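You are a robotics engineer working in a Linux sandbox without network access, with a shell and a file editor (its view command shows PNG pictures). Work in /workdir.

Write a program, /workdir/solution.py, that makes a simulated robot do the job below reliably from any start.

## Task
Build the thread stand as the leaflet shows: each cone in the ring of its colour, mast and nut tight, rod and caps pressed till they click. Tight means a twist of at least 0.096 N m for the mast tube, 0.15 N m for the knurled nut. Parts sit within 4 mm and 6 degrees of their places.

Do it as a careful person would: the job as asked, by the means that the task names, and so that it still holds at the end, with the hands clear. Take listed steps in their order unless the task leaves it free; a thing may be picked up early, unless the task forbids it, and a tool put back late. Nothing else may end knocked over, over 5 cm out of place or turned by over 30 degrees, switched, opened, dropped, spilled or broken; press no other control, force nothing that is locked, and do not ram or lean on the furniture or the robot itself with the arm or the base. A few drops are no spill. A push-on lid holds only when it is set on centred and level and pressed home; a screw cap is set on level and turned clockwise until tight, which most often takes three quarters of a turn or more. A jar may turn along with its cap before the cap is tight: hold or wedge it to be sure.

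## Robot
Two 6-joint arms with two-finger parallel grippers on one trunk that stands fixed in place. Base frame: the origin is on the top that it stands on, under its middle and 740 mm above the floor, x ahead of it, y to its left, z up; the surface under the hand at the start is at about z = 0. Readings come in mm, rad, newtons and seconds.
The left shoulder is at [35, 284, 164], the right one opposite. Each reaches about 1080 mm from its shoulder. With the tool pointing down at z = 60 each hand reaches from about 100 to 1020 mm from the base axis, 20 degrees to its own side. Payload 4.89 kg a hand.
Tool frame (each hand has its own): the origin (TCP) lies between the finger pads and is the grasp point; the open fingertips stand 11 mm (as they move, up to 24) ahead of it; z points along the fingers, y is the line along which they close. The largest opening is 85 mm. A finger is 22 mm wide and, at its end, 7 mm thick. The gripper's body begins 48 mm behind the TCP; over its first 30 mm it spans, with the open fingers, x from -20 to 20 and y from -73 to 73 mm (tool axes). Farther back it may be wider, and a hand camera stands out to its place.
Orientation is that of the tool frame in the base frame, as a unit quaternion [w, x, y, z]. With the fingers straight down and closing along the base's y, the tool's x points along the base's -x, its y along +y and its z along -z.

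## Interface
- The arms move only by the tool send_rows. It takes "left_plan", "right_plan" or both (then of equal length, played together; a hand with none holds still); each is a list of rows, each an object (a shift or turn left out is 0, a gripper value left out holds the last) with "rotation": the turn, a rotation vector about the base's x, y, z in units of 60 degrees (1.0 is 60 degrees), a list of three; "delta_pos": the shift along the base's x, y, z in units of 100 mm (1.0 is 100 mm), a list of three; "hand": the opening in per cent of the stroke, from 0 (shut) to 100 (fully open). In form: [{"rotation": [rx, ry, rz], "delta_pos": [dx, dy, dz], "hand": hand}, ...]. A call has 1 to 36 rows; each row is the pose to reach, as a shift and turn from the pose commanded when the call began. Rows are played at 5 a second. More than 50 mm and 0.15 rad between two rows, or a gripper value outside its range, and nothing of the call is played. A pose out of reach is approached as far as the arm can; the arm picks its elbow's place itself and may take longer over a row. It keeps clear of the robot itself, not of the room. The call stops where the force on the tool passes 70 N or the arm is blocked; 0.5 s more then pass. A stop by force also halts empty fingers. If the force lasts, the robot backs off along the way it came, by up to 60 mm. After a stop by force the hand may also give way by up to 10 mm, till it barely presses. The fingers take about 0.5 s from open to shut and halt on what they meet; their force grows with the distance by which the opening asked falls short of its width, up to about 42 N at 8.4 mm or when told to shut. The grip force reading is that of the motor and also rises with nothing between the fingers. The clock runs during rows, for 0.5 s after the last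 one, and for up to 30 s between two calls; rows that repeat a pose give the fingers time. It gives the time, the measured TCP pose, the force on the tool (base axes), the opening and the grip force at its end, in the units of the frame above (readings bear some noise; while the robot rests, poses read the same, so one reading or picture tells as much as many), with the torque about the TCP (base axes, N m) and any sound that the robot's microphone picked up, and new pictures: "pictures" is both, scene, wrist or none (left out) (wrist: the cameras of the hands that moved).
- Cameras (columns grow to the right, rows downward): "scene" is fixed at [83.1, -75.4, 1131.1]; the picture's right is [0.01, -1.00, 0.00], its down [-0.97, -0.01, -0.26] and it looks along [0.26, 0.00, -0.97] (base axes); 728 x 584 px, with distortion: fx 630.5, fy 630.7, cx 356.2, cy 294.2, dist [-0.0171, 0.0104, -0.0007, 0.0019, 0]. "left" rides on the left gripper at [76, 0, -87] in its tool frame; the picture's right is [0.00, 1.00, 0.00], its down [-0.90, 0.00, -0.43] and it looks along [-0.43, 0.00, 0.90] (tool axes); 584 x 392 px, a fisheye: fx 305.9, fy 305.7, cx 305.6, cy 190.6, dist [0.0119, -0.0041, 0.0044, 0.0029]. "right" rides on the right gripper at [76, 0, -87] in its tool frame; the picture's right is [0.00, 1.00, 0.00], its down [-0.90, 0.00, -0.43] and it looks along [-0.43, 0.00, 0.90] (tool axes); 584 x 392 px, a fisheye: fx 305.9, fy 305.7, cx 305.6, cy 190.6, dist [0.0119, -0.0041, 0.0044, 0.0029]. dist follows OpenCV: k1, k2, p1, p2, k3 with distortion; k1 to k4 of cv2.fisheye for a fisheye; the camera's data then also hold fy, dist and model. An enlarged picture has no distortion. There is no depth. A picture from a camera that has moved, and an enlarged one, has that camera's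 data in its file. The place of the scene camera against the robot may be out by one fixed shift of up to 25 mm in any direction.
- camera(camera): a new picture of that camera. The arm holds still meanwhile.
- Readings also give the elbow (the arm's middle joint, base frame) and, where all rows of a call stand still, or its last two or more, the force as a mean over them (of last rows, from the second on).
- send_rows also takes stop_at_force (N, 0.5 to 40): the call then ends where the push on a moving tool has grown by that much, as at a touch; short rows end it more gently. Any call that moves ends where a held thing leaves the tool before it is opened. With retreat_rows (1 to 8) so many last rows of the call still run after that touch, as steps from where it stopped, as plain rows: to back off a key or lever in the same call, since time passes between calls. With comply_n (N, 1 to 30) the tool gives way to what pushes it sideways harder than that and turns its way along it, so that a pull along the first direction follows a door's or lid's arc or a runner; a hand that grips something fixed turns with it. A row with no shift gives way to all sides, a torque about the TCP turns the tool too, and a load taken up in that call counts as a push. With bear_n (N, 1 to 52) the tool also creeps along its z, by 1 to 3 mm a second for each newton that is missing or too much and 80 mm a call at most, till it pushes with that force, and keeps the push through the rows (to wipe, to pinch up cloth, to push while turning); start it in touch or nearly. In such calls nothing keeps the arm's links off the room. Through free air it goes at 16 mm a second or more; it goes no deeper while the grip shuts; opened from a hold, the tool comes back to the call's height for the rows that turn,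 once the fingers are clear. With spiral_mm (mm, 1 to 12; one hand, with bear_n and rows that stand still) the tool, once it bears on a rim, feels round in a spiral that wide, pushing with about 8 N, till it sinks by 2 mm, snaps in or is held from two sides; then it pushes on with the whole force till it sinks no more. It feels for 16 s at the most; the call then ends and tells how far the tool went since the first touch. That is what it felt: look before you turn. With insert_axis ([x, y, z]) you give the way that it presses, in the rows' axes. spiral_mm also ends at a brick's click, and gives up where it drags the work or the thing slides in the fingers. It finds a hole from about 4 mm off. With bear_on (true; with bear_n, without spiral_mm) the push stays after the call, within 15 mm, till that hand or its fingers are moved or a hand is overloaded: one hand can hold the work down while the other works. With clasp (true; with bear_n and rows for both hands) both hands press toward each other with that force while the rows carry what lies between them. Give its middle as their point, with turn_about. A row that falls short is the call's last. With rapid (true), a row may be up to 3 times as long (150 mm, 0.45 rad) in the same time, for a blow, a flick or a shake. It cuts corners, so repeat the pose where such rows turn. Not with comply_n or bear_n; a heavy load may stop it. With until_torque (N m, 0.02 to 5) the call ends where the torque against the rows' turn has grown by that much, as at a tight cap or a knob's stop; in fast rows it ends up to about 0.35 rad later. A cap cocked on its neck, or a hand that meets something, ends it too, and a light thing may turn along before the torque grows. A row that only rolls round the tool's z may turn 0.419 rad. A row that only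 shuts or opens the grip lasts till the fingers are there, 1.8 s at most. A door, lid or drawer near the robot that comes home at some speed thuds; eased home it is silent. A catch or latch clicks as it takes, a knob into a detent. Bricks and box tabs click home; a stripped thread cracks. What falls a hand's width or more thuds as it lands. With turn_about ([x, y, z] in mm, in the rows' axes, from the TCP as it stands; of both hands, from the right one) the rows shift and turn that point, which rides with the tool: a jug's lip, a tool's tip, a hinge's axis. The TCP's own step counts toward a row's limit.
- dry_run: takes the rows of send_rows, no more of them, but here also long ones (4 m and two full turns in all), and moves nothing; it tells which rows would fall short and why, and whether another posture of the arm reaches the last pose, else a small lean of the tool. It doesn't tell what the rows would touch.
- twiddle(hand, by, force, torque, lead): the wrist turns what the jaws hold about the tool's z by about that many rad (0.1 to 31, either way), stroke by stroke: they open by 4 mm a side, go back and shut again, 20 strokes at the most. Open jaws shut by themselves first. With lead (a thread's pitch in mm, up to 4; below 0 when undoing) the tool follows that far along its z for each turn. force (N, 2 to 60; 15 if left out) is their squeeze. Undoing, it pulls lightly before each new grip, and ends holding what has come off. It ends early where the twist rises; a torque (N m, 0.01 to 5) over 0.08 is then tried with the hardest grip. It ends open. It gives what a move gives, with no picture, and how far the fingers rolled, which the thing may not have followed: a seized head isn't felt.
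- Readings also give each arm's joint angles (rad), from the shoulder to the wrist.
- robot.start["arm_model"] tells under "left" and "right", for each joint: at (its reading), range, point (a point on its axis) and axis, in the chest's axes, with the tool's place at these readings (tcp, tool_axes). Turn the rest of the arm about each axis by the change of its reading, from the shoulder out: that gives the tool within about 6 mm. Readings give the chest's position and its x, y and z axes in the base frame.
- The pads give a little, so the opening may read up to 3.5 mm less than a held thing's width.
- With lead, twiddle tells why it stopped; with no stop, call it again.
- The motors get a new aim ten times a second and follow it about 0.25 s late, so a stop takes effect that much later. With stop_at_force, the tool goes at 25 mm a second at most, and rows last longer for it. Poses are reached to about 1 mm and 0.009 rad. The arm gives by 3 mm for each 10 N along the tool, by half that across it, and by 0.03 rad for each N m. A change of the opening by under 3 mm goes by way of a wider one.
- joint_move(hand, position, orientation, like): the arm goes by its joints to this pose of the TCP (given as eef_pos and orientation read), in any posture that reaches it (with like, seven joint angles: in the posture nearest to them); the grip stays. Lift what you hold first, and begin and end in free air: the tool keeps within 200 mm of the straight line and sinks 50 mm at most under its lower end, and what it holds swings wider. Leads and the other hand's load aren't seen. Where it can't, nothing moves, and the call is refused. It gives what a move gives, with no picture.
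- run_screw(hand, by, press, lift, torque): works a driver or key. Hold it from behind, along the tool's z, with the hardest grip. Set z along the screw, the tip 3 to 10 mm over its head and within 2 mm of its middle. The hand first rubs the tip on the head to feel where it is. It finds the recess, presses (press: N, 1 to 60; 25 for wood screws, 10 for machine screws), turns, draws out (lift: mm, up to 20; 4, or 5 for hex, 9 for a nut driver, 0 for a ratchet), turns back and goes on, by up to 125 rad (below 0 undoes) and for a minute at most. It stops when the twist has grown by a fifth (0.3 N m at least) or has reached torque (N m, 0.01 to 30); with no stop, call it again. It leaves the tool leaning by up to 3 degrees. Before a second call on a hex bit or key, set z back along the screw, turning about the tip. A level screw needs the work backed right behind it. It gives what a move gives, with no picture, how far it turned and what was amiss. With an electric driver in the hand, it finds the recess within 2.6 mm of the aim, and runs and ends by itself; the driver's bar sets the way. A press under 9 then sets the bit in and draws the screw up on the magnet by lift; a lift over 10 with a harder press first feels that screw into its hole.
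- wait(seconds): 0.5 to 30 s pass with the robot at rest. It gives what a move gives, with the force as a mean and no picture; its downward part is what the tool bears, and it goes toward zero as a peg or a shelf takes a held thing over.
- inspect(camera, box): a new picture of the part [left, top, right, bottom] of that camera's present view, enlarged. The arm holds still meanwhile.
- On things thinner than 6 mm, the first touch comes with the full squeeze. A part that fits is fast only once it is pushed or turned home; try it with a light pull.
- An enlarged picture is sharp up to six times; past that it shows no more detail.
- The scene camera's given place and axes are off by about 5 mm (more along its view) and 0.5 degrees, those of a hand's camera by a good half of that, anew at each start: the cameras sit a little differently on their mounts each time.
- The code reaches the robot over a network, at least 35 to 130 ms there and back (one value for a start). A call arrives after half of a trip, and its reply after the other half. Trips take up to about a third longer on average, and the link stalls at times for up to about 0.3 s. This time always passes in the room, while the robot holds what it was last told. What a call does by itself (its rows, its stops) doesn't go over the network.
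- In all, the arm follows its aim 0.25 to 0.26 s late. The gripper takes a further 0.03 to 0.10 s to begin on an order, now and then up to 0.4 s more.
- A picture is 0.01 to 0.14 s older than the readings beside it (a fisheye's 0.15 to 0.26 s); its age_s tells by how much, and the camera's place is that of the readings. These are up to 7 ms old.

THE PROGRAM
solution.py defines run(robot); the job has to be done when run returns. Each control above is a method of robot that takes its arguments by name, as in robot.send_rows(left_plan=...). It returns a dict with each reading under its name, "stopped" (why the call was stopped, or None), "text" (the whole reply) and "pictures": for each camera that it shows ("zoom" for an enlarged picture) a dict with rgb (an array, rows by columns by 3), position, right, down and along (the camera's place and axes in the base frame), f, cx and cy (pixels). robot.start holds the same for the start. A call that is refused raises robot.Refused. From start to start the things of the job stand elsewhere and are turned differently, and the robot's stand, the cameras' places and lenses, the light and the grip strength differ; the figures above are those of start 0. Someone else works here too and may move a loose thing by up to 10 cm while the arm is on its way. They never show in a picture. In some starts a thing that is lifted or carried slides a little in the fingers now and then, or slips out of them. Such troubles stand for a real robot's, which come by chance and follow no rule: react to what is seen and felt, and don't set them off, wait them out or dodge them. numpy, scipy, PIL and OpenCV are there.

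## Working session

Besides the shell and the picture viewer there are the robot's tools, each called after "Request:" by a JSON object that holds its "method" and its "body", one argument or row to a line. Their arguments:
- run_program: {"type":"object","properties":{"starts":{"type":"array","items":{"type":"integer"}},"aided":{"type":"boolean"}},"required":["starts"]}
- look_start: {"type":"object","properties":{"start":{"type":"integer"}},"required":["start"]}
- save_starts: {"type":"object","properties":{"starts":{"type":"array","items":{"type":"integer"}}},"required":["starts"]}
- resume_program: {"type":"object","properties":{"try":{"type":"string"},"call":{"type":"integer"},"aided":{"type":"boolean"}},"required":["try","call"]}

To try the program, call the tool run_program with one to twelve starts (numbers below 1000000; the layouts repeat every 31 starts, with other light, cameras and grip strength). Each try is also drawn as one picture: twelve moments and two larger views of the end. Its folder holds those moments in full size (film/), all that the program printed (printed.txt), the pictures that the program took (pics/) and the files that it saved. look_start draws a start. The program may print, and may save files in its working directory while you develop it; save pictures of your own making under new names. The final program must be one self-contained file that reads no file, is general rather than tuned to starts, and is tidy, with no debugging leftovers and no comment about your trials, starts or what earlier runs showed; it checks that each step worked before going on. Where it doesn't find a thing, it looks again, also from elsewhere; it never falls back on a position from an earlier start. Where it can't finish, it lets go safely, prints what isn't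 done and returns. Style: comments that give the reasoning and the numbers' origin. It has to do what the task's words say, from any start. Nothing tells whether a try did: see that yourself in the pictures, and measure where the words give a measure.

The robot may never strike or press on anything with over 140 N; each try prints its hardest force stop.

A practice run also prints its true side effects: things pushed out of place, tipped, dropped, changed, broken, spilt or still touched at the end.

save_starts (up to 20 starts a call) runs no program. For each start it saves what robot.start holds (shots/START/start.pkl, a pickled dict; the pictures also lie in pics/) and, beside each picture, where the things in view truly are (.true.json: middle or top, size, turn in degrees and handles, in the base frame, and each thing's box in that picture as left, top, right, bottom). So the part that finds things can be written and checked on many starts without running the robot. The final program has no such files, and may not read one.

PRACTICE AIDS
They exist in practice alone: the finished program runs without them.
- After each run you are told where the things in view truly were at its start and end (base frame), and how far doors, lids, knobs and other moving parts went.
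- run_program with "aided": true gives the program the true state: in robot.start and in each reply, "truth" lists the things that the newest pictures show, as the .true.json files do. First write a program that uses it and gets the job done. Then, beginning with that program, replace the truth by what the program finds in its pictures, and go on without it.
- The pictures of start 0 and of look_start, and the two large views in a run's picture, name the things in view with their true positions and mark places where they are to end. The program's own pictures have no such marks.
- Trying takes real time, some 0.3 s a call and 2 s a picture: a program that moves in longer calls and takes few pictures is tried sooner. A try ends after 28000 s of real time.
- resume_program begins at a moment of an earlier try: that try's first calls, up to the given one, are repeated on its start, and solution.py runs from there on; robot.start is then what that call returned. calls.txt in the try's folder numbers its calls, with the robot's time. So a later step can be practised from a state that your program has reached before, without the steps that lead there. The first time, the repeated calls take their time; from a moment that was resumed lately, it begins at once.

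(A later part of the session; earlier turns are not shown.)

```bash
cd /workdir && cat dev/p/p7b*
```

```text
# ------------------------------------------------------ picking up and setting down

# The part's width between the fingers, and how low on the part they reach. The
# first grip leaves the part free to go on its pin; a second one, round the
# foot, serves to turn a part that has fallen on its head, or to pull one clear.
Grip = namedtuple('Grip', 'width lowest')
GRIPS = {MAST: [Grip(18.3, 125)], PAD: [Grip(55.3, 1.8)], HOLDER: [Grip(39, 15), Grip(41, -6)],
         **{cone: [Grip(46.5, 60), Grip(54, 15)] for cone in CONES.values()}, CAP: [Grip(17.5, 5), Grip(35.5, -9)],
         ROD: [Grip(5.7, 99)], GUIDE: [Grip(26, 3)], NUT: [Grip(26.2, 4.5), Grip(26.2, -16)]}
LET_GO = 12.0  # how far the fingers open to let go

Grasp = namedtuple('Grasp', 'cost hand pose approach width opening direct')
Seating = namedtuple('Seating', 'cost place hover')
Resting = namedtuple('Resting', 'cost pose')


def tool_on(grip, yaws, lean=0.0, depth=11.0):
    """Tool poses in the part's frame, leaning off its axis (camera upward if positive).

    The axis crosses the fingers, 11 mm to either side, at `depth` behind their tips.
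    """
    axes = about(2, yaws) @ about(1, lean) @ FINGERS_DOWN
    height = grip.lowest + depth * abs(np.cos(lean)) + 11 * abs(np.sin(lean))
    return frame(UP * height - axes[..., 2] * (fingertip(grip.width) - depth), axes)


def meets_palm(kind, tool, width):
    """Whether the part would meet more of the gripper than its fingers."""
    balls = hand_balls(width)
    balls = balls[balls[:, 2] < -30]
    return gap(carry(tool[None], balls[:, :3]), balls[:, 3], Part(kind, frame()).solids)[0] < 0


def release_height(kind, tools):
    """The spindle's tip must not reach the palm, so pads and holders slide down the last bit by themselves."""
    return np.maximum(tools[..., 2, 3], SPINDLE_TOP - PALM + 5 if kind in (PAD, HOLDER) else -np.inf)


class Handler(Scout):
    """Plans grasps from which a part can be put in place, and carries them out."""

    def __init__(self, robot):
        super().__init__(robot)
        self.barred = []  # (hand, berth of the other, pose) that the robot has refused in the present step

    def least_room(self, hand, stages, opening, solids):
        """For each of several ways, given as poses stage by stage, the room at its narrowest stage."""
        least = np.full(len(stages[0]), np.inf)
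        for poses in stages:
            open_ = least > 0
            if open_.any():
                least[open_] = np.minimum(least[open_], self.room(hand, poses[open_], opening, solids))
        return least

    def strain(self, hand, poses):
        """Cost of poses with the arm stretched, swung towards the other or far rolled; endless near a barred one."""
        joints = joints_for(hand.side, poses)[0]
        cost = np.maximum([0.9 - joints[:, 2], joints[:, 0] - 0.9, np.abs(joints[:, 5]) - 1.2], 0).T @ [40, 40, 8]
        for barred_hand, berth, pose in self.barred:
            if (barred_hand, berth) == (hand, self.arrangement.berth):
                apart = np.linalg.inv(pose) @ poses
                cost[(norm(apart[:, :3, 3]) < 20) & (norm(turn_of(apart[:, :3, :3])) < 0.2)] = np.inf
        return cost

    def plan_seating(self, hand, kind, hold, width, things):
        """The best place and turn of the hand for putting a part, held so, on its pin; or None."""
        places, solids = self.stand.free_places(kind), things + self.bench.surfaces() + self.parked(hand.other)
        count = 4 if kind is GUIDE else 24
        spun = frame(axes=about(2, np.arange(count) * 2 * np.pi / count)) @ np.linalg.inv(hold)
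        home = np.concatenate([self.stand.at(place, SEATS[kind].home) @ spun for place in places])
        above = shifted(home, UP * (self.stand.top() + 20 - SEATS[kind].home))
        home[:, 2, 3] = release_height(kind, home)
        # Hovering 45 mm aside, the camera sees the pin past the part.
        hover = shifted(above, -45 * unit((home[:, :3, 0] + home[:, :3, 2]) * [1, 1, 0]))
        room = self.least_room(hand, [home, (2 * home + above) / 3, above, hover], width + LET_GO, solids)
        cost = 0.5 * self.effort(hand, hover) + self.strain(hand, home) + 2 * np.maximum(12 - room, 0)
        cost = np.where(room > 1.5, cost, np.inf)
        best = np.argmin(cost)
        return Seating(cost[best], places[best // count], hover[best]) if cost[best] < np.inf else None

    def free_spots(self, part):
        """Level places with room all round, near a part and easy to reach."""
        cells = level_grid(self.bench.middle[:2], (300, 510), 30, 0).reshape(-1, 3)
        cells[:, 2] = self.bench.level(cells)
        solids = self.obstacles(without=part) + [self.stand.plate()]
        room = gap(cells[:, None] + 8 * UP, np.array([part.kind.sprawl]), solids, 80.0)
        from_arms = norm(np.abs(cells[:, :2]) - SHOULDER[:2])
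        cost = norm(cells - part.middle) / 12 + np.abs(from_arms - 400) / 6 - room
        usable = self.bench.holds(cells, part.kind.sprawl + 30) & (room > 20) & (from_arms > 280)
        order = [i for i in np.argsort(cost) if usable[i] and self.bench.even(cells[i], part.kind.radius + 10)]
        return cells[order[:40:4]]

    def plan_resting(self, hand, kind, hold, width, spots, things):
        """The best pose for setting a part, held so, down on one of the spots.

        It should stand, or lean so little that it rocks upright; failing that it is laid flat.
        """
        upright, solids = np.linalg.inv(hold), things + self.parked(hand.other)
        lean = angle_between(upright[:3, 2], -UP)
        tilts = np.unique(np.maximum(lean - np.array([1.15, 0.9, 0.6]), 0))
        tilts = [] if kind in (MAST, ROD) else [tilt for tilt in tilts if tilt < 0.45 or kind.height < 50]
        for tilt in tilts + [min(lean, np.pi / 2)] * int(lean > 0.7):
            tool = frame(axes=rotation(tilt * unit(np.cross(upright[:3, 2], -UP)))) @ upright
            points = carry(tool @ hold, kind.points)
            bottom = min(points[:, 2].min(), lowest(tool[None], width)[0] - 1)
            if points[:, 2].min() - bottom > 13 or not len(spots):
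                continue
            spun = frame(axes=about(2, np.arange(16) * np.pi / 8)) @ shifted(tool, -np.r_[points.mean(0)[:2], bottom])
            poses = np.concatenate([shifted(spun, spot) for spot in spots])
            room = self.least_room(hand, [poses, shifted(poses, -60 * poses[:, :3, 2]), shifted(poses, 70 * UP),
                                          shifted(poses, 140 * UP)], width + LET_GO, solids)
            cost = (0.5 * self.effort(hand, poses) + self.strain(hand, poses) + 0.1 * np.arange(len(poses))
                    + np.where(room > 5, np.maximum(25 - room, 0), np.inf))
            if cost.min() < np.inf:
                return Resting(60 * tilt, poses[np.argmin(cost)])
        return None

    def sequel(self, hand, kind, hold, width, for_pin, spots, things):
        """What a grip is good for: its extra cost, and whether the part can go straight to its pin."""
        if for_pin and self.plan_seating(hand, kind, hold, width, things):
            return 0.0, True
        resting = self.plan_resting(hand, kind, hold, width, spots, things)
        return resting.cost if resting else np.inf, False

    def plan_grasp(self, part, hands, for_pin):
        """The best grasp of a loose part, or None. If it is not direct, the part has to be set down again."""
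        kind, best = part.kind, None
        count = 4 if kind is GUIDE else 16 if kind is HOLDER else 24
        yaws = np.arange(count) * 2 * np.pi / count
        on_one_rib = 8 * (kind is HOLDER) * (np.arange(count) % 2 == 0)
        spots, surfaces, things = self.free_spots(part), self.bench.surfaces(), self.obstacles(without=part)
        solids = {hand: things + self.parked(hand.other) for hand in hands}
        leans = (np.arange(-3, 4) if kind is GUIDE else np.r_[-6, -3:10]) * np.pi / 12
        options = sorted((35 * abs(lean) + 20 * number + (11 - depth) + 2.5 * (9 - play), number, lean, depth, play)
                         for number in range(len(GRIPS[kind])) for lean in leans for play in (9, 4)
                         for depth in ((11, 5) if lean else (11,)) if number or lean < 1.6)
        sequels = {}
        for (fixed_cost, number, lean, depth, play), hand in itertools.product(options, hands):
            if best and fixed_cost > best.cost:
                break
            grip = GRIPS[kind][number]
            opening, tools = grip.width + 2 * play + 2, tool_on(grip, yaws, lean, depth)
            steep = (part.pose @ tools)[:, 2, 2] < -0.55
            if not steep.any() or (grip.lowest < 0 and lean < 1.6) or meets_palm(kind, tools[0], grip.width):
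                continue
            poses = part.pose @ tools[steep]
            # The approach begins above all loose parts; mast and rod have to leave their blocks straight upward.
            back = np.minimum((OVER_ALL + 12 - lowest(poses, opening)) / poses[:, 2, 2], -60)[:, None] * poses[:, :3, 2]
            stages = [shifted(poses, share * back) for share in (0, 0.15, 0.35, 0.6, 1)]
            lifted = [shifted(poses, 45 * UP)] if kind in (MAST, ROD) else []
            room = self.least_room(hand, stages + lifted, opening, solids[hand])
            if room.max() < 2.5:
                continue
            ground = np.minimum(self.room(hand, poses, grip.width, surfaces),
                                self.room(hand, poses, min(opening + 5, WIDEST), surfaces))
            cost = (fixed_cost + on_one_rib[steep] + 0.4 * self.effort(hand, stages[-1]) + self.strain(hand, poses)
                    + 2 * np.maximum(12 - room, 0) + 8 * np.maximum(0.5 - ground, 0) + 30 * np.abs(poses[:, 2, 1]))
            cost = np.where((room > 2.5) & (ground > -1.5), cost, np.inf)
            i = np.argmin(cost)
            if cost[i] >= (best.cost if best else np.inf):
                continue
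            if (hand, number, lean) not in sequels:
                # The nut is turned by the wrist, so it has to be held squarely.
                fit_for_pin = for_pin and not number and lean > -0.6 and not (kind is NUT and lean)
                sequels[hand, number, lean] = self.sequel(hand, kind, np.linalg.inv(poses[i]) @ part.pose, grip.width,
                                                          fit_for_pin, spots, things)
            extra, direct = sequels[hand, number, lean]
            extra += 50 * (for_pin and not direct)
            if cost[i] + extra < (best.cost if best else np.inf):
                best = Grasp(cost[i] + extra, hand, poses[i], stages[-1][i], grip.width, opening, direct)
        return best

    def close_on(self, hand, part, pose, width):
        """Go in gently from the approach pose and shut the fingers."""
        if hand.line(pose, step=5, stop_at_force=8):
            if norm(hand.pose[:3, 3] - pose[:3, 3]) > 3:
                raise Trouble(f'the fingers met something on their way to the {part.kind.name}')
            hand.shift(3 * UP)  # they touched the ground
        # The tips advance as they shut, so empty fingers must not shut all the way this near to the ground.
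        for opening in (max(width - 7, 0), 0):
            hand.set_opening(opening)
            if abs(hand.opening - width) > min(5.0, width / 2):
                shut_at = hand.opening
                hand.set_opening(min(max(width, shut_at) + LET_GO, WIDEST))
                raise Trouble(f'the fingers shut to {shut_at:.0f} mm, not on the {part.kind.name}')
        # The fingers centre the part and bring its axis into their middle plane.
        hold = np.linalg.inv(hand.pose) @ part.pose
        hand.hold = frame(hold[:3, 3] * [1, 0, 1], swing(hold[:3, 2], unit(hold[:3, 2] * [1, 0, 1])) @ hold[:3, :3])
        hand.held, hand.width = part.kind, hand.opening

    def take(self, hand, part, for_pin):
        """Look at a part twice, grip it and lift it; returns whether it can go straight to its pin."""
        self.use(hand)
        part, view = self.look_again(hand, part)
        for attempt in range(8):
            grasp = self.plan_grasp(part, [hand], for_pin)
            if grasp is None:
                break
            self.travel(hand, grasp.approach, grasp.opening)
            if attempt == 0:
                part = self.pin_down(part, [view, hand.picture(with_margin(part.points, 15))])
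            elif hand.may_play(blend(hand.aim, grasp.pose, np.linspace(0.15, 1.02, 7))):
                self.close_on(hand, part, grasp.pose, grasp.width)
                self.parts.remove(part)
                if self.rise(hand, 45):
                    raise Trouble(f'the {part.kind.name} does not come up')
                return grasp.direct
            else:
                self.barred.append((hand, self.arrangement.berth, grasp.pose))
        raise Trouble(f'the {hand.name} hand cannot get at the {part.kind.name}')

    def let_go(self, hand):
        """Open the fingers and draw them back along their own length."""
        hand.held = None
        hand.set_opening(min(hand.width + LET_GO, WIDEST))
        hand.shift(-50 * hand.aim[:3, 2], step=25)

    def replan(self, plan, hand, *arguments):
        """Plan for the held part; the other arm changes its berth only if it has to."""
        arguments = hand, hand.held, hand.hold, hand.width, *arguments
        result = plan(*arguments) or self.arranged(plan, *arguments)
        self.give_way(hand)
        return result

    def set_down(self, hand):
        kind = hand.held
        with contextlib.suppress(Trouble):  # the last measure will do: the part is lowered to a light touch
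            self.measure_hold(hand)
        if not hand.held:
            raise Trouble(f'the {kind.name} slipped out of the fingers')
        spots = self.free_spots(Part(kind, hand.pose @ hand.hold))
        resting = self.replan(self.plan_resting, hand, spots, self.obstacles())
        if resting is None:
            raise Trouble(f'there is no room to set the {kind.name} down')
        self.travel(hand, shifted(resting.pose, (OVER_ALL + 10) * UP))
        if hand.line(shifted(resting.pose, -UP), step=5, stop_at_force=5) and hand.pose[2, 3] > resting.pose[2, 3] + 5:
            raise Trouble(f'the {kind.name} met something on its way down')
        part = Part(kind, hand.pose @ hand.hold, 0.7)
        self.let_go(hand)
        self.parts.append(part)

    def set_aside(self, part):
        """Move a part to a free spot; False if no hand can get at it."""
        grasp = self.arranged(self.plan_grasp, part, self.hands, False)
        if grasp:
            self.take(grasp.hand, part, False)
            self.set_down(grasp.hand)
        return bool(grasp)

    def fetch(self, kind):
        """Return a hand that holds a part of the kind ready for its pin, setting it down in between if need be."""
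        for _ in range(5):
            part = self.choose(kind)
            grasp = self.arranged(self.plan_grasp, part, self.hands, True)
            if grasp is None:
                neighbours = sorted(self.parts, key=lambda other: other.distance(part.points))[1:4]
                if not any(self.set_aside(other) for other in neighbours if other.distance(part.points) < 90):
                    self.parts.remove(part)  # to be found afresh, in case it was seen wrongly
                    raise Trouble(f'no hand can get at the {kind.name}')
            elif self.take(grasp.hand, part, True):
                return grasp.hand
            else:
                self.set_down(grasp.hand)
        raise Trouble(f'the {kind.name} does not come to lie so that it can be fitted')
```

```bash
cd /workdir && cat dev/p/p8* dev/p/p9*
```

```text
# ------------------------------------------------------------------- the assembly

# Pitch, the most turns it can take, and the twist to ask for. The task wants 0.096
# and 0.15 N m; the mast gets more than the nut, whose twist it has to bear.
Thread = namedtuple('Thread', 'pitch turns twist')
THREADS = {MAST: Thread(1.25, 6, 0.22), NUT: Thread(1.0, 10, 0.19)}


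class Builder(Handler):
    """Puts the parts on the stand, one after the other."""

    def __init__(self, robot):
        super().__init__(robot)
        self.under_way = None  # (hand, kind, place) of a part that may be on its pin but is not yet checked
        self.fast = False  # whether that part has clicked or come tight
        self.to_do = list(ORDER)

    def askew(self, axes):
        """The turn that brings the eyelets of a guide with these axes over the spindles."""
        return wrap(turn_of(self.stand.pose[:3, :3] @ axes.T)[2], GUIDE.period)

    def line_up(self, hand):
        """Measure part and pin from close by. Returns the place, and the tool pose that sets the foot on the pin."""
        kind, just_seen = hand.held, False
        for _ in range(4):
            seating = self.replan(self.plan_seating, hand, self.obstacles())
            if seating is None:
                raise Trouble(f'the {kind.name} cannot be fitted as it is held')
            self.travel(hand, seating.hover)
            self.measure_hold(hand)
            top = self.stand.at(seating.place, SEATS[kind].pin)[:3, 3]
            view = hand.picture(with_margin(np.vstack([*carry(self.stand.pose, RINGS), top]), 12))
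            if not (self.measure_stand(hand, view) or just_seen):
                # If it is found where it was, it only does not show past the held part.
                before = self.stand.pose
                self.find_stand(hand)
                just_seen = norm(self.stand.pose[:3, 3] - before[:3, 3]) < 3
                continue
            held = (hand.aim @ hand.hold)[:3, :3]
            turn = swing(held[:, 2], UP)
            if kind is GUIDE:  # it ends up about 2 degrees farther anticlockwise once the nut is tight
                turn = about(2, self.askew(turn @ held) - 0.03) @ turn
            if norm(turn_of(turn)) < 0.1:
                top, tool = self.measure_pin(hand, seating.place), frame(axes=turn) @ hand.aim
                return seating.place, shifted(tool, top - (tool @ hand.hold)[:3, 3])
        raise Trouble(f'the {kind.name} and its pin do not come into line')

    def measure_pin(self, hand, place):
        """The top of the pin for the held part, from an enlarged picture of that end if it shows."""
        kind = hand.held
        top = self.stand.at(place, SEATS[kind].pin)
        if kind is MAST or kind in CONES.values():  # the stud is level with the rings; a cone's mouth is wide
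            return top[:3, 3]
        shape = {ROD: MAST, GUIDE: ROD, NUT: ROD}.get(kind, SPINDLE_TIP)
        prior = top if shape is SPINDLE_TIP else self.stand.at(place, SEATS[shape].home)
        view = hand.picture(with_margin(top[None, :3, 3] - 8 * UP, 22))
        screens = self.screens(hand)
        pose = fit(shape, [view], prior, (2.5, 1.5, 1, 0.6), prior, (1, 1, 0.4, 0.005, 0.005, 0.01), solids=screens)
        return (pose @ np.linalg.inv(prior) @ top if support(shape, view, pose, screens)[0] > 0.6 else top)[:3, 3]

    def touch(self, hand, tool):
        """Come down lightly from just above a pose; returns the shift from that pose at the touch."""
        seat = SEATS[hand.held]
        hand.line(shifted(tool, 6 * UP), step=20)
        hand.rest()
        hand.line(shifted(tool, -min(seat.pin - seat.touch + 4, 12) * UP), step=3, stop_at_force=4)
        return hand.pose[:3, 3] - tool[:3, 3]

    def peck(self, hand, tool, tries):
        """Feel for the pin with light touches; a sideways rub would push or tip the loose base.

        The hole catches within about 1.1 mm. Each miss makes the places round it less likely.
        """
        seat = SEATS[hand.held]
        offsets = level_grid((0, 0), (4, 4), 0.25, 0).reshape(-1, 3)
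        belief = (1 + (norm(offsets) / 1.5) ** 2) ** -2

        def catches(misses):
            return np.exp(-(norm(misses[..., :2]) / 1.1) ** 4)

        if hand.held in (MAST, ROD, NUT):
            # A touch beside the hole first tells the exact height. The camera sees the part obliquely,
            # so each mm that it has misjudged goes with 0.7 mm along the tool's x.
            error = self.touch(hand, shifted(tool, 4.5 * tool[:3, 1]))[2]
            if error < -6.5:
                return False
            tool = shifted(tool, error * (UP + 0.7 * tool[:3, 0] * [1, 1, 0]))
            hand.shift(5 * UP)
        for _ in range(tries):
            offset = offsets[np.argmax(catches(offsets[:, None] - offsets) @ belief)]
            offset = offset + self.touch(hand, shifted(tool, offset))
            if -offset[2] > min(5, (seat.pin - seat.touch) / 2):
                return True
            belief *= 1 - 0.85 * catches(offsets - offset)
            hand.shift(5 * UP)
        return False

    def feed(self, hand):
        """Get the held part started on its pin."""
        kind = hand.held
        for tries in (4, 10, 16):
            place, tool = self.line_up(hand)
            above = shifted(tool, UP * (hand.aim[2, 3] - tool[2, 3]))
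            hand.line(above, step=25)
            self.under_way, self.fast, hand.sounds = (hand, kind, place), False, []
            self.stand.on_pins.append((kind, place))
            if self.peck(hand, tool, tries):
                return
            hand.line(above, step=25)
            self.forget()
        raise Trouble(f'the {kind.name} does not go on its pin')

    def forget(self):
        self.stand.on_pins.remove(self.under_way[1:])
        self.under_way = None

    def lower(self, hand):
        """Take the part down its pin until it meets its seat, or as far as the hand can go."""
        kind = hand.held
        way = self.stand.pose[2, 3] + SEATS[kind].touch - (hand.aim @ hand.hold)[2, 3]
        goal = shifted(hand.aim, UP * min(way, 0))
        goal[2, 3] = release_height(kind, goal)
        for force in (5, 8, 12):
            touched = hand.line(goal if kind in (PAD, HOLDER) else shifted(goal, -6 * UP), step=4, stop_at_force=force)
            if hand.pose[2, 3] < goal[2, 3] + 3.5 or kind in THREADS:
                break
        else:
            raise Trouble(f'the {kind.name} sticks {hand.pose[2, 3] - goal[2, 3]:.0f} mm short of its seat')
        if kind in (PAD, HOLDER, GUIDE):  # two stop short of their seat, and the third may slide up in the fingers
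            touched = touched or self.measure_stand(hand, hand.picture())
        if not (touched or self.clicked(hand)):
            raise Trouble(f'the {kind.name} went down beside its pin')

    def press(self, hand):
        """Push, at about 2 N for each mm, until the click or up to 30 N, and let go.

        The push is eased but never undone: the least pull would pop the part off again.
        """
        for push in (5, 4, 4, 4):
            hand.shift(-push * UP, step=2)
            if self.clicked(hand) or hand.force[2] > 24:
                break
        hand.shift(UP * max(hand.pose[2, 3] - 2 - hand.aim[2, 3], 0))
        self.let_go(hand)
        return self.clicked(hand)

    @staticmethod
    def clicked(hand):
        return [sound for sound in ['pop'] + hand.sounds if sound in ('snap', 'click', 'pop')][-1] != 'pop'

    def screw(self, hand):
        """Turn the held part until it is tight; False if it is not held squarely enough, or never comes tight."""
        kind, hold = hand.held, hand.hold
        if hold[2, 2] > -np.cos(0.06) or abs(carry(hold, UP * GRIPS[kind][0].lowest)[0, 0]) > 3.5:
            return False
        thread, hand.held = THREADS[kind], None
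        for _ in range(thread.turns // 2):
            reply = hand.twiddle(by=4 * np.pi, force=25, torque=thread.twist, lead=thread.pitch)
            if 'torque asked' in (reply['stopped'] or ''):
                return True
        return False

    def secure(self, hand):
        """Bring the held part, which is on its pin, home, and let go of it."""
        kind = hand.held
        self.lower(hand)
        if kind in (CAP, ROD):
            self.fast = self.press(hand)
        else:
            self.fast = kind not in THREADS or self.screw(hand)
            self.let_go(hand)

    def inspect_seat(self, hand, kind, place):
        """The part as it sits on its pin; None if pictures from three sides do not show it there."""
        seat, bearing = SEATS[kind], None
        play = 2.0 if kind in CONES.values() else 0.5
        spins = sorted(np.arange(-5, 6) * 0.14, key=abs) if kind is GUIDE else [0.0]
        for _ in range(3):
            rings = carry(self.stand.pose, RINGS)
            view = self.look_at(hand, self.stand.part(kind, place).points, 15, 240, 0.4, bearing, rings)
            if not self.measure_stand(hand, view):
                self.find_stand(hand)
            starts = [self.stand.at(place, height) @ frame(axes=about(2, spin))
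                      for height in np.arange(seat.home, seat.pin, 6) for spin in spins]
            found = best_fit(kind, [view], starts, (play, play, 3, 0.025, 0.025, 0.1),
                             self.obstacles(without=(kind, place)), good=0.75)
            if found.merit > 0.55:
                return found
            bearing = np.arctan2(view.axes[1, 2], view.axes[0, 2]) + 2.1
        return None

    def hover_over(self, hand, poses, opening):
        """Go to a point above the handiest of the poses; returns that pose."""
        room = self.least_room(hand, [poses, shifted(poses, 60 * UP)], opening,
                               self.obstacles() + self.parked(hand.other))
        pose = poses[np.argmin(self.effort(hand, poses) + self.strain(hand, poses) + 5 * np.maximum(8 - room, 0))]
        self.travel(hand, shifted(pose, 60 * UP), opening)
        return pose

    def grip_on_pin(self, hand, part):
        grip = GRIPS[part.kind][0]
        count = 4 if part.kind is GUIDE else 16
        upright = turned_about(part.pose, carry(part.pose, UP * grip.lowest)[0], swing(part.pose[:3, 2], UP))
        poses = upright @ tool_on(grip, np.arange(count) * 2 * np.pi / count)
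        self.close_on(hand, part, self.hover_over(hand, poses, grip.width + 16), grip.width)

    def add(self, kind):
        """One attempt at a step, from wherever the last one left off."""
        if self.under_way is None:
            hand = next((hand for hand in self.hands if hand.held), None)
            if hand and (hand.held is not kind or (self.setbacks % 2 == 0 and kind not in (MAST, ROD))):
                self.set_down(hand)
            if not (hand and hand.held):
                self.make_room(kind)
                hand = self.fetch(kind)
            self.feed(hand)
            self.secure(hand)
        hand, _, place = self.under_way
        for again in (True, False):
            part = self.inspect_seat(hand, kind, place)
            if part is None:
                self.lost_at = self.stand.at(place, 0)[:3, 3]
                self.forget()
                raise Trouble(f'the {kind.name} is not on its pin')
            # A pad or holder that hangs on its spindle is taken home by the cone.
            too_high = part.pose[2, 3] - self.stand.at(place, SEATS[kind].home)[2, 3]
            if kind in (PAD, HOLDER) or (too_high < 3 and (self.fast or kind is GUIDE or kind in CONES.values())):
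                return
            if again:
                self.grip_on_pin(hand, part)
                self.secure(hand)
        raise Trouble(f'the {kind.name} is not home')

    def in_the_way(self, part):
        """Whether a loose part lies over the rings, or stands where an arm's heel has to pass."""
        on_base = (np.abs(carry(np.linalg.inv(self.stand.pose), part.points)[:, :2]) < 80).all(1).any()
        headings = np.arange(-1.1, 1.2, 0.05)
        return on_base or any(self.heel_gaps(hand, headings, part.solids).min() < 0 for hand in self.hands)

    def make_room(self, kind):
        """Set aside what is in the way; after some setbacks, try without."""
        for _ in range(4 * (self.setbacks < 4)):
            others = [part for part in self.parts if part.kind is not kind]
            if not any(self.set_aside(part) for part in others if self.in_the_way(part)):
                break

    def recover(self):
        """After a setback, bring the hands up into free air."""
        for hand in self.hands:
            if hand.slipped_at is not None:
                self.lost_at, hand.slipped_at = hand.slipped_at, None
                hand.set_opening(min(hand.width + LET_GO, WIDEST))
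            if self.under_way and hand.held:
                rise = self.stand.top() + 20 - hand.foot[2]
                if hand.shift(rise * UP, step=5, stop_at_force=7):  # it is fast on its pin
                    self.let_go(hand)
                else:
                    self.forget()
            self.rise(hand)

    def persist(self, step, *arguments):
        self.barred = []
        for self.setbacks in range(9):
            try:
                if self.setbacks:
                    self.recover()
                return step(*arguments)
            except Trouble as trouble:
                print(f'setback: {trouble}')
        raise Trouble('nine attempts failed')

    def next_kind(self):
        """The leaflet's order. It leaves the cones free: those in the way go first, lying ones last."""
        cones = [part for part in self.parts if part.kind in CONES.values() and part.kind in self.to_do]
        if self.to_do[0] in CONES.values() and cones:
            return max(cones, key=lambda part: round(part.pose[2, 2]) + self.in_the_way(part)).kind
        return self.to_do[0]

    def turn_guide(self, hand, guide):
        """Take one of the wires loosely between the fingers and lead it round to its spindle."""
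        poses = guide.pose @ tool_on(Grip(4, 0), np.pi / 4 + np.arange(4) * np.pi / 2) @ frame((44, 0, 0))
        if hand.line(self.hover_over(hand, poses, 24), step=5, stop_at_force=5):
            raise Trouble("the fingers met something on their way to the guide's wire")
        hand.width = 4
        hand.set_opening(hand.width)
        turns = about(2, np.linspace(0, self.askew(guide.pose[:3, :3]), 12))
        hand.play(turned_about(hand.aim, guide.middle, turns), stop_at_force=8)
        self.let_go(hand)

    def align_guide(self, hand):
        """The nut may have dragged the guide round. If so, ease the nut, turn the guide and tighten again."""
        for _ in range(10):
            guide, nut = self.inspect_seat(hand, GUIDE, Stand.CENTRE), self.stand.part(NUT, Stand.CENTRE)
            if guide is None:
                break
            aligned = abs(self.askew(guide.pose[:3, :3])) < np.radians(4)  # of the 6 degrees allowed
            if aligned and self.fast:
                return
            if not (aligned or self.fast):
                self.turn_guide(hand, guide)
                continue
            self.grip_on_pin(hand, nut)
            try:
                if not aligned:
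                    hand.line(hand.aim @ frame(axes=about(2, -0.8)))
                self.fast = aligned and self.screw(hand)
            finally:
                self.let_go(hand)
        raise Trouble("the guide is not fixed with its eyelets over the spindles")

    def build(self):
        self.persist(self.survey, self.persist(self.look_round))
        while self.to_do:
            kind = self.next_kind()
            self.persist(self.add, kind)
            (hand, _, _), self.under_way = self.under_way, None
            self.to_do.remove(kind)
            print(f'{kind.name} is in place')
        self.persist(self.align_guide, hand)

    def withdraw(self):
        """Put down what is still held, at the last resort right where it is, and fold the arms away."""
        def unload(hand):
            self.recover()
            if hand.held and self.setbacks < 5:
                self.set_down(hand)
            elif hand.held:
                hand.shift(-hand.foot[2] * UP, step=5, stop_at_force=5)
                self.let_go(hand)

        steps = [(unload, hand) for hand in self.hands] + [(self.park, hand, OUTWARD) for hand in self.hands]
        for step, hand, *rest in steps:
            try:
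                self.persist(step, hand, *rest)
            except Trouble as trouble:
                print(f'The {hand.name} hand could not withdraw: {trouble}.')


def run(robot):
    builder = Builder(robot)
    try:
        builder.build()
        print('The thread stand is built.')
    except Trouble as trouble:
        print(f'Stopped: {trouble}. Not in place:', ', '.join(kind.name for kind in builder.to_do) or 'guide')
    if builder.stand:
        builder.withdraw()


# ======================= development hooks (not part of the final program) =======================
import sys as _sys, pickle as _pickle, time as _time, traceback as _tb
_run = run
_MAX_SETBACKS, _MAX_WALL = 12, 3600
_G = {'n': 0, 't': 0.0, 'truth': None, 'b': None}


def _log(*a):
    print(f"[{_G['n']} {_G['t']:.0f}s]", *a)


def _r(x, d=1):
    return np.round(np.asarray(x, float), d).tolist()


class _Rec:
    def __init__(self, robot):
        self._robot, self.start, self.Refused = robot, robot.start, robot.Refused
        self._f = open('calls.pkl', 'wb')

    def __getattr__(self, name):
        def call(**k):
            _G['n'] += 1
            reply = getattr(self._robot, name)(**k)
            _G['t'] = reply.get('time', _G['t']) or _G['t']
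            if name in ('camera', 'inspect'):
                _G['truth'] = reply.get('truth')
            if reply.get('heard'):
                _log('HEARD', reply['heard'], 'Fz', reply['left_ft_force'][2], reply['right_ft_force'][2])
            if reply.get('stopped') and 'stop_at_force' not in k:
                _log('STOPPED', name, reply['stopped'][:150])
            if name == 'twiddle':
                h = k['hand']
                _log('twiddle', {q: reply.get(q) for q in ('fingers rolled', 'strokes')}, 'z', reply[h + '_eef_pos'][2], 'M', reply[h + '_moment'])
            _pickle.dump((_G['n'], name, k, {q: v for q, v in reply.items() if q not in ('pictures', 'truth')}), self._f)
            self._f.flush()
            return reply
        return call


def _wrap(owner, name, after):
    inner = owner[name] if isinstance(owner, dict) else getattr(owner, name)

    def outer(*a, **k):
        pre = _G['b'] and {h.name: h.hold for h in _G['b'].hands}, _G['b'] and _G['b'].stand and _G['b'].stand.pose
        t0 = _time.process_time()
        result = inner(*a, **k)
        _G['pre'] = pre
        try:
            text = after(result, *a, **k)
        except Exception:
            text = 'LOGERR ' + _tb.format_exc()[-200:]
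        if text is not None:
            cpu = _time.process_time() - t0
            _log(name, text, f'(cpu {cpu:.0f})' if cpu > 4 else '')
        return result
    if isinstance(owner, dict):
        owner[name] = outer
    else:
        setattr(owner, name, outer)


def _tilt(pose):
    return round(float(np.degrees(np.arccos(np.clip(pose[2, 2], -1, 1)))))


def _p(part):
    return part and f'{part.kind.name}{_r(part.middle, 0)} t{_tilt(part.pose)} m{part.merit:.2f}'.replace('.0,', ',').replace('.0]', ']')


def _snap(view, hand, points=None):
    b = _G['b']
    _pickle.dump(dict(n=_G['n'], hand=hand.name, by=[f.name for f in _tb.extract_stack() if f.name not in ('outer', '_snap')][-3:],
                      view={k: v for k, v in view.__dict__.items() if k != 'rgb'}, readings=dict(hand.readings, pictures=None),
                      hands={h.name: dict(aim=h.aim, correction=h.correction, calibrated=h.calibrated, held=h.held and h.held.name, hold=h.hold, width=h.width, mount=h.mount) for h in b.hands},
                      bench=b.bench and dict(middle=b.bench.middle), stand=b.stand and (b.stand.pose, b.stand.colours, [(k.name, p) for k, p in b.stand.on_pins]),
                      parts=[(p.kind.name, p.pose, p.merit) for p in b.parts], truth=_G['truth'], to_do=[k.name for k in b.to_do]), _G['f'])
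    _G['f'].flush()


def run(robot):
    _sys.stdout = open('out.txt', 'w', buffering=1)
    _G['f'] = open('snaps.pkl', 'wb')
    _pickle.dump(robot.start, open('start.pkl', 'wb'))
    g = globals()
    _wrap(Builder, '__init__', lambda r, b, *a: _G.update(b=b))
    _wrap(Hand, 'picture', _snap)
    _wrap(g, 'fit_base', lambda r, v, p, *a, **k: f'{len(v)}v s{r[1]:.2f} d{_r(r[0][:3, 3] - p[:3, 3])}' + (f' at {_r(r[0][:3, 3])} corr {_r(k["calibrate"].correction * [1, 1, 1, 57, 57, 57])}' if k.get('calibrate') else ''))
    _wrap(g, 'find_bench', lambda r, *a: str(r and _r(r.middle)))
    _wrap(g, 'best_fit', lambda r, *a, **k: _G.update(merit=r.merit))
    _wrap(Scout, 'take_in', lambda r, *a, **k: '; '.join(map(_p, r)))
    _wrap(Scout, 'search', lambda r, b, *a, **k: 'missing ' + str([q.name for q in dict.fromkeys(ORDER) if b.missing(q)]))
    _wrap(Scout, 'pin_down', lambda r, b, p, *a: f'{_p(r)} d{_r(r.middle - p.middle)}')
    _wrap(Scout, 'measure_hold', lambda r, b, h: f"m{_G['merit']:.2f} foot{_r(h.hold[:3, 3])} d{_r(h.hold[:3, 3] - _G['pre'][0][h.name][:3, 3])} axis{_r(57.3 * h.hold[:2, 2])}")
    _wrap(Handler, 'plan_grasp', lambda r, b, p, *a: str(r and f'{p.kind.name} {r.hand.name} c{r.cost:.0f} lean{180 - _tilt(r.pose)} open{r.opening:.0f} direct={r.direct}'))
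    _wrap(Handler, 'close_on', lambda r, b, h, p, pose, *a: f'{p.kind.name} w{h.width:.1f} off{_r(h.pose[:3, 3] - pose[:3, 3])} F{_r(h.force)}')
    _wrap(Handler, 'set_down', lambda r, b, h: _p(b.parts[-1]))
    _wrap(Builder, 'measure_pin', lambda r, b, h, place: f'place {place} d{_r(r - b.stand.at(place, SEATS[h.held].pin)[:3, 3])}')
    _wrap(Hand, 'line', lambda r, h, goal, **k: f"F{k['stop_at_force']} {'touch' if r else 'free'} short{_r(h.pose[:3, 3] - goal[:3, 3])} F{_r(h.force)}" + (f' foot z{h.foot[2]:.1f} w{h.opening:.1f}' if h.held else '') if 'stop_at_force' in k else None)
    _wrap(Builder, 'peck', lambda r, b, h, tool, *a: f'{h.held.name} {r} foot-top{_r(h.pose[:3, 3] - tool[:3, 3])}')
    _wrap(Builder, 'press', lambda r, b, h: str(r))
    _wrap(Hand, 'may_play', lambda r, *a: None if r else 'REFUSED')
    _wrap(Builder, 'screw', lambda r, *a: str(r))
    _wrap(Builder, 'inspect_seat', lambda r, b, h, kind, place: f"{_p(r)} m{_G['merit']:.2f}" + (f' d{_r(r.pose[:3, 3] - b.stand.at(place, SEATS[kind].home)[:3, 3])} yaw{57.3 * turn_of(r.pose[:3, :3] @ b.stand.pose[:3, :3].T)[2]:.1f}' if r else ''))
    t0 = _time.time()
    _recover = Builder.recover

    def recover(b):
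        _G['sb'] = _G.get('sb', 0) + 1
        if _G['sb'] > _MAX_SETBACKS or _time.time() - t0 > _MAX_WALL:
            raise RuntimeError('dev limit')
        _recover(b)
    Builder.recover = recover
    try:
        _run(_Rec(robot))
    except Exception:
        _log('CRASH', _tb.format_exc())
    _log(f'END wall {_time.time() - t0:.0f} cpu {_time.process_time():.0f}')
```

```bash
cd /workdir && grep -B3 -A3 'slipped' runs/02[13]_start*/out.txt runs/019_start*/out.txt | cut -c1-190 | head -70; cat dev/build.sh; cat dev/sum.sh; cat dev/sn.py
```

```text
runs/021_start38/out.txt-[179 332s] close_on pad w54.2 off[-0.4, -0.3, 0.0] F[-0.1, -0.9, -0.3] 
runs/021_start38/out.txt-[183 336s] HEARD thud Fz 0.8 0.2
runs/021_start38/out.txt-[183 336s] STOPPED send_rows stopped in row 8 (right hand): the held thing left the tool; the commanded pose is now the measured one
runs/021_start38/out.txt:setback: the pad slipped out of the fingers
runs/021_start38/out.txt-[188 341s] take_in nut[205, 120, 15] t2 m0.91; holder[219, -171, 30] t0 m0.88; guide[399, -250, 13] t1 m0.86; cap[124, -115, 9] t1 m0.86; holder[252, -294, 27] t0 m0
runs/021_start38/out.txt-[188 341s] search missing [] (cpu 6)
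runs/021_start38/out.txt-[188 341s] plan_grasp pad left c52 lean29 open75 direct=True 
--
runs/021_start41/out.txt-[989 1316s] close_on nut w26.0 off[0.6, -0.6, -0.1] F[-0.1, -0.2, 1.3] 
runs/021_start41/out.txt-[993 1319s] HEARD thud Fz -0.1 0.7
runs/021_start41/out.txt-[993 1319s] STOPPED send_rows stopped in row 9 (left hand): the held thing left the tool; the commanded pose is now the measured one
runs/021_start41/out.txt:setback: the nut slipped out of the fingers
runs/021_start41/out.txt-[998 1324s] take_in nut[256, 248, 21] t13 m0.87 
runs/021_start41/out.txt-[998 1324s] search missing [] 
runs/021_start41/out.txt-[998 1324s] plan_grasp nut left c5 lean13 open46 direct=True 
--
runs/021_start41/out.txt-[1327 1715s] line F8 free short[-0.4, 0.4, -0.0] F[0.6, -0.6, 0.2] 
runs/021_start41/out.txt-[1328 1716s] close_on nut w27.5 off[-0.6, 0.1, -0.2] F[-0.3, -0.3, -0.1] 
runs/021_start41/out.txt-[1329 1718s] STOPPED send_rows stopped in row 3 (right hand): the held thing left the tool; the commanded pose is now the measured one
runs/021_start41/out.txt:setback: the nut slipped out of the fingers
runs/021_start41/out.txt-Stopped: nine attempts failed. Not in place: nut
runs/021_start41/out.txt-[1331 1721s] CRASH Traceback (most recent call last):
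runs/021_start41/out.txt-  File "solution.py", line 2202, in run
--
runs/021_start49/out.txt-[468 705s] close_on holder w36.7 off[-0.2, 0.3, -0.6] F[-0.2, 0.5, -0.3] 
runs/021_start49/out.txt-[472 709s] HEARD thud Fz -0.4 -0.2
runs/021_start49/out.txt-[472 709s] STOPPED send_rows stopped in row 9 (right hand): the held thing left the tool; the commanded pose is now the measured one
runs/021_start49/out.txt:setback: the holder slipped out of the fingers
runs/021_start49/out.txt-[478 714s] take_in cap[599, -311, 9] t1 m0.90; guide[427, -170, 12] t0 m0.87; cap[264, -190, 17] t0 m0.86; cap[313, -117, 16] t2 m0.84; cap[261, -413, 11] t24 m0.79;
runs/021_start49/out.txt-[483 725s] take_in cap[599, -310, 9] t1 m0.85 
runs/021_start49/out.txt-[488 732s] take_in cap[263, -406, 14] t4 m0.84; holder[328, -383, 27] t93 m0.66; holder[215, -328, 29] t20 m0.62 
--
runs/021_start49/out.txt-[774 1252s] line F8 free short[0.0, 0.3, 0.4] F[0.1, -0.3, 0.2] 
runs/021_start49/out.txt-[775 1254s] close_on yellow cone w44.7 off[-0.3, 0.4, 0.8] F[-0.4, -0.3, 3.3] 
runs/021_start49/out.txt-[778 1256s] STOPPED send_rows stopped in row 3 (right hand): the held thing left the tool; the commanded pose is now the measured one
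runs/021_start49/out.txt:setback: the yellow cone slipped out of the fingers
runs/021_start49/out.txt-[786 1269s] take_in yellow cone[444, 316, 58] t0 m0.90; red cone[574, 393, 25] t93 m0.83; teal cone[421, 247, 58] t1 m0.81 
runs/021_start49/out.txt-[786 1269s] search missing [] 
runs/021_start49/out.txt-[786 1269s] plan_grasp yellow cone left c4 lean0 open66 direct=True 
--
runs/021_start59/out.txt-[699 983s] line F8 free short[0.1, -0.3, -0.8] F[-0.1, -0.9, -0.1] 
runs/021_start59/out.txt-[700 984s] close_on holder w37.2 off[0.3, -0.1, -0.8] F[0.0, 0.1, -0.7] 
runs/021_start59/out.txt-[703 988s] STOPPED send_rows stopped in row 8 (left hand): the held thing left the tool; the commanded pose is now the measured one
runs/021_start59/out.txt:setback: the holder slipped out of the fingers
runs/021_start59/out.txt-[708 992s] take_in purple cone[425, 277, 50] t1 m0.77; guide[383, -9, 13] t4 m0.75; holder[334, -36, 33] t11 m0.75 (cpu 5)
runs/021_start59/out.txt-[708 992s] search missing ['rod'] (cpu 6)
runs/021_start59/out.txt-[708 992s] plan_grasp holder left c8 lean11 open59 direct=True 
--
runs/023_start60/out.txt-[862 1155s] line F8 free short[0.7, -0.2, -0.1] F[-0.2, -0.6, -0.4] 
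runs/023_start60/out.txt-[864 1157s] close_on rod w5.4 off[0.7, -0.2, 0.0] F[1.0, 0.1, 0.0] 
runs/023_start60/out.txt-[866 1159s] STOPPED send_rows stopped in row 7 (right hand): the held thing left the tool; the commanded pose is now the measured one
runs/023_start60/out.txt:setback: the rod slipped out of the fingers
runs/023_start60/out.txt-[871 1164s] take_in rod[417, -297, 69] t1 m0.92; guide[397, -188, 13] t0 m0.89 
runs/023_start60/out.txt-[871 1164s] search missing [] 
runs/023_start60/out.txt-[871 1164s] plan_grasp rod right c5 lean1 open26 direct=True 
--
runs/019_start32/out.txt-[139 245s] line F8 touch short[0.3, 0.4, 10.8] F[-0.1, -0.1, 0.8] foot z26.4 w17.3 
runs/019_start32/out.txt-[140 246s] line F12 touch short[0.4, 0.4, 10.8] F[-0.3, 0.0, 1.2] foot z26.4 w17.3 
runs/019_start32/out.txt-setback: the mast sticks 5 mm short of its seat
runs/019_start32/out.txt:setback: the mast slipped out of the fingers
runs/019_start32/out.txt-[144 253s] fit_base 1v s0.93 d[-0.2, 0.2, 0.1] 
runs/019_start32/out.txt-[144 253s] inspect_seat None m0.26 
runs/019_start32/out.txt-setback: the mast is not on its pin
--
runs/019_start44/out.txt-[219 488s] line F8 free short[0.1, 0.3, 0.8] F[-0.3, -0.6, 0.1] 
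runs/019_start44/out.txt-[220 489s] close_on holder w36.6 off[-0.0, 0.3, 0.8] F[-0.4, -0.1, -0.3] 
runs/019_start44/out.txt-[222 491s] STOPPED send_rows stopped in row 3 (right hand): the held thing left the tool; the commanded pose is now the measured one
runs/019_start44/out.txt:setback: the holder slipped out of the fingers
runs/019_start44/out.txt-[226 497s] take_in cap[167, -25, 9] t1 m0.88; cap[183, -92, 9] t0 m0.88; guide[449, -188, 14] t1 m0.87; holder[281, -236, 27] t0 m0.86; cap[115, -282, 9] t0 m0.85; h
runs/019_start44/out.txt-[226 497s] search missing [] (cpu 5)
#!/bin/bash
# usage: dev/build.sh [final]
cd /workdir
if [ "$1" = final ]; then cat dev/p/p[0-8]*.py > solution.py; else cat dev/p/p[0-9]*.py > solution.py; fi
cat dev/p/p[0-8]*.py > /tmp/lint_me.py; python3 dev/lint.py /tmp/lint_me.py | grep -v 'self in top'
#!/bin/bash
# short summary of a batch: dev/sum.sh 021
for d in /workdir/runs/$1_*; do echo "== ${d##*start}: $(grep -c 'is in place' $d/out.txt) $(grep -E 'END' $d/out.txt) $(grep -E '^The thread|^Stopped|CRASH' $d/out.txt | cut -c1-60 | tr '\n' ' ')"; grep -E '^setback|could not|STOPPED send|Error' $d/out.txt | sed 's/^setback: //; s/^the //' | cut -c1-70 | uniq -c | sed 's/^ *1 //; s/^ *//' | tr '\n' '|'; echo; done
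# snapshots of whole-program runs: snaps(S,run) -> list of dicts with .view ; state(S,run,snap) -> Builder at that moment
import sys; sys.path.insert(0,'/workdir/dev')
from ds import *
def many(f):
    f=open(f,'rb'); o=[]
    while True:
        try: o.append(pickle.load(f))
        except Exception: return o
def rdir(run): return run if run.startswith('/') else '/workdir/runs/'+run.replace('_','_start')
def snaps(run):
    o=many(rdir(run)+'/snaps.pkl')
    fs=sorted((f for f in glob.glob(rdir(run)+'/pics/*.png') if '/000_' not in f),key=lambda f:int(f.split('/')[-1].split('_')[0]))
    for s,f in zip(o,fs): s['file']=f; s['run']=run; s['who']=[b for b in s['by'] if b not in('look_at','<listcomp>')][-1]
    return o
def kinds(S): return {k.name:k for k in S.ORDER}
def view(S,s):
    v=S.View.__new__(S.View); v.__dict__.update(s['view']); v.file=s['file']
    v.rgb=cv2.imread(v.file)[...,::-1].copy(); return v
def state(S,s):
    class R:
        start=pickle.load(open(rdir(s['run'])+'/start.pkl','rb'))
        class Refused(Exception): pass
    b=S.Builder(R); K=kinds(S); b.left.readings.update(s['readings'])
    for h in b.hands: h.__dict__.update(s['hands'][h.name]); h.held=h.held and K[h.held]
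    if s['bench']: b.bench=S.Bench(s['bench']['middle'][:2]); b.bench.__dict__.update(s['bench'])
    if s['stand']: b.bench.stand=S.Stand(s['stand'][0]); b.stand.colours=s['stand'][1]; b.stand.on_pins=[(K[k],p) for k,p in s['stand'][2]]
    b.parts=[S.Part(K[k],p,m) for k,p,m in s['parts']]; b.to_do=[K[k] for k in s['to_do']] if 'to_do' in s else S.ORDER[s['done']:]
    return b,getattr(b,s['hand'])
def at(S,run,n):
    s=[s for s in snaps(run) if s['n']==n][0]; return (s,view(S,s),*state(S,s))
def draw(v,things,crop=None,k=1):
    im=cv2.resize(v.rgb,None,fx=k,fy=k,interpolation=cv2.INTER_CUBIC)
    for shape,pose in things:
        for p in (v.project(shape.edges(v,pose).points)+.5)*k-.5: cv2.circle(im,tuple(int(round(x*8)) for x in p),7,(255,0,255),-1,cv2.LINE_AA,3)
    if crop is not None:
        px=v.project(crop)*k; lo=np.maximum(px.min(0),0).astype(int); hi=px.max(0).astype(int); im=im[lo[1]:hi[1],lo[0]:hi[0]]
    return im
def P(p): return f'{p.kind.name}{p.middle.round().astype(int).tolist()} t{np.degrees(np.arccos(min(1,p.pose[2,2]))):.0f} m{p.merit:.2f}'
```

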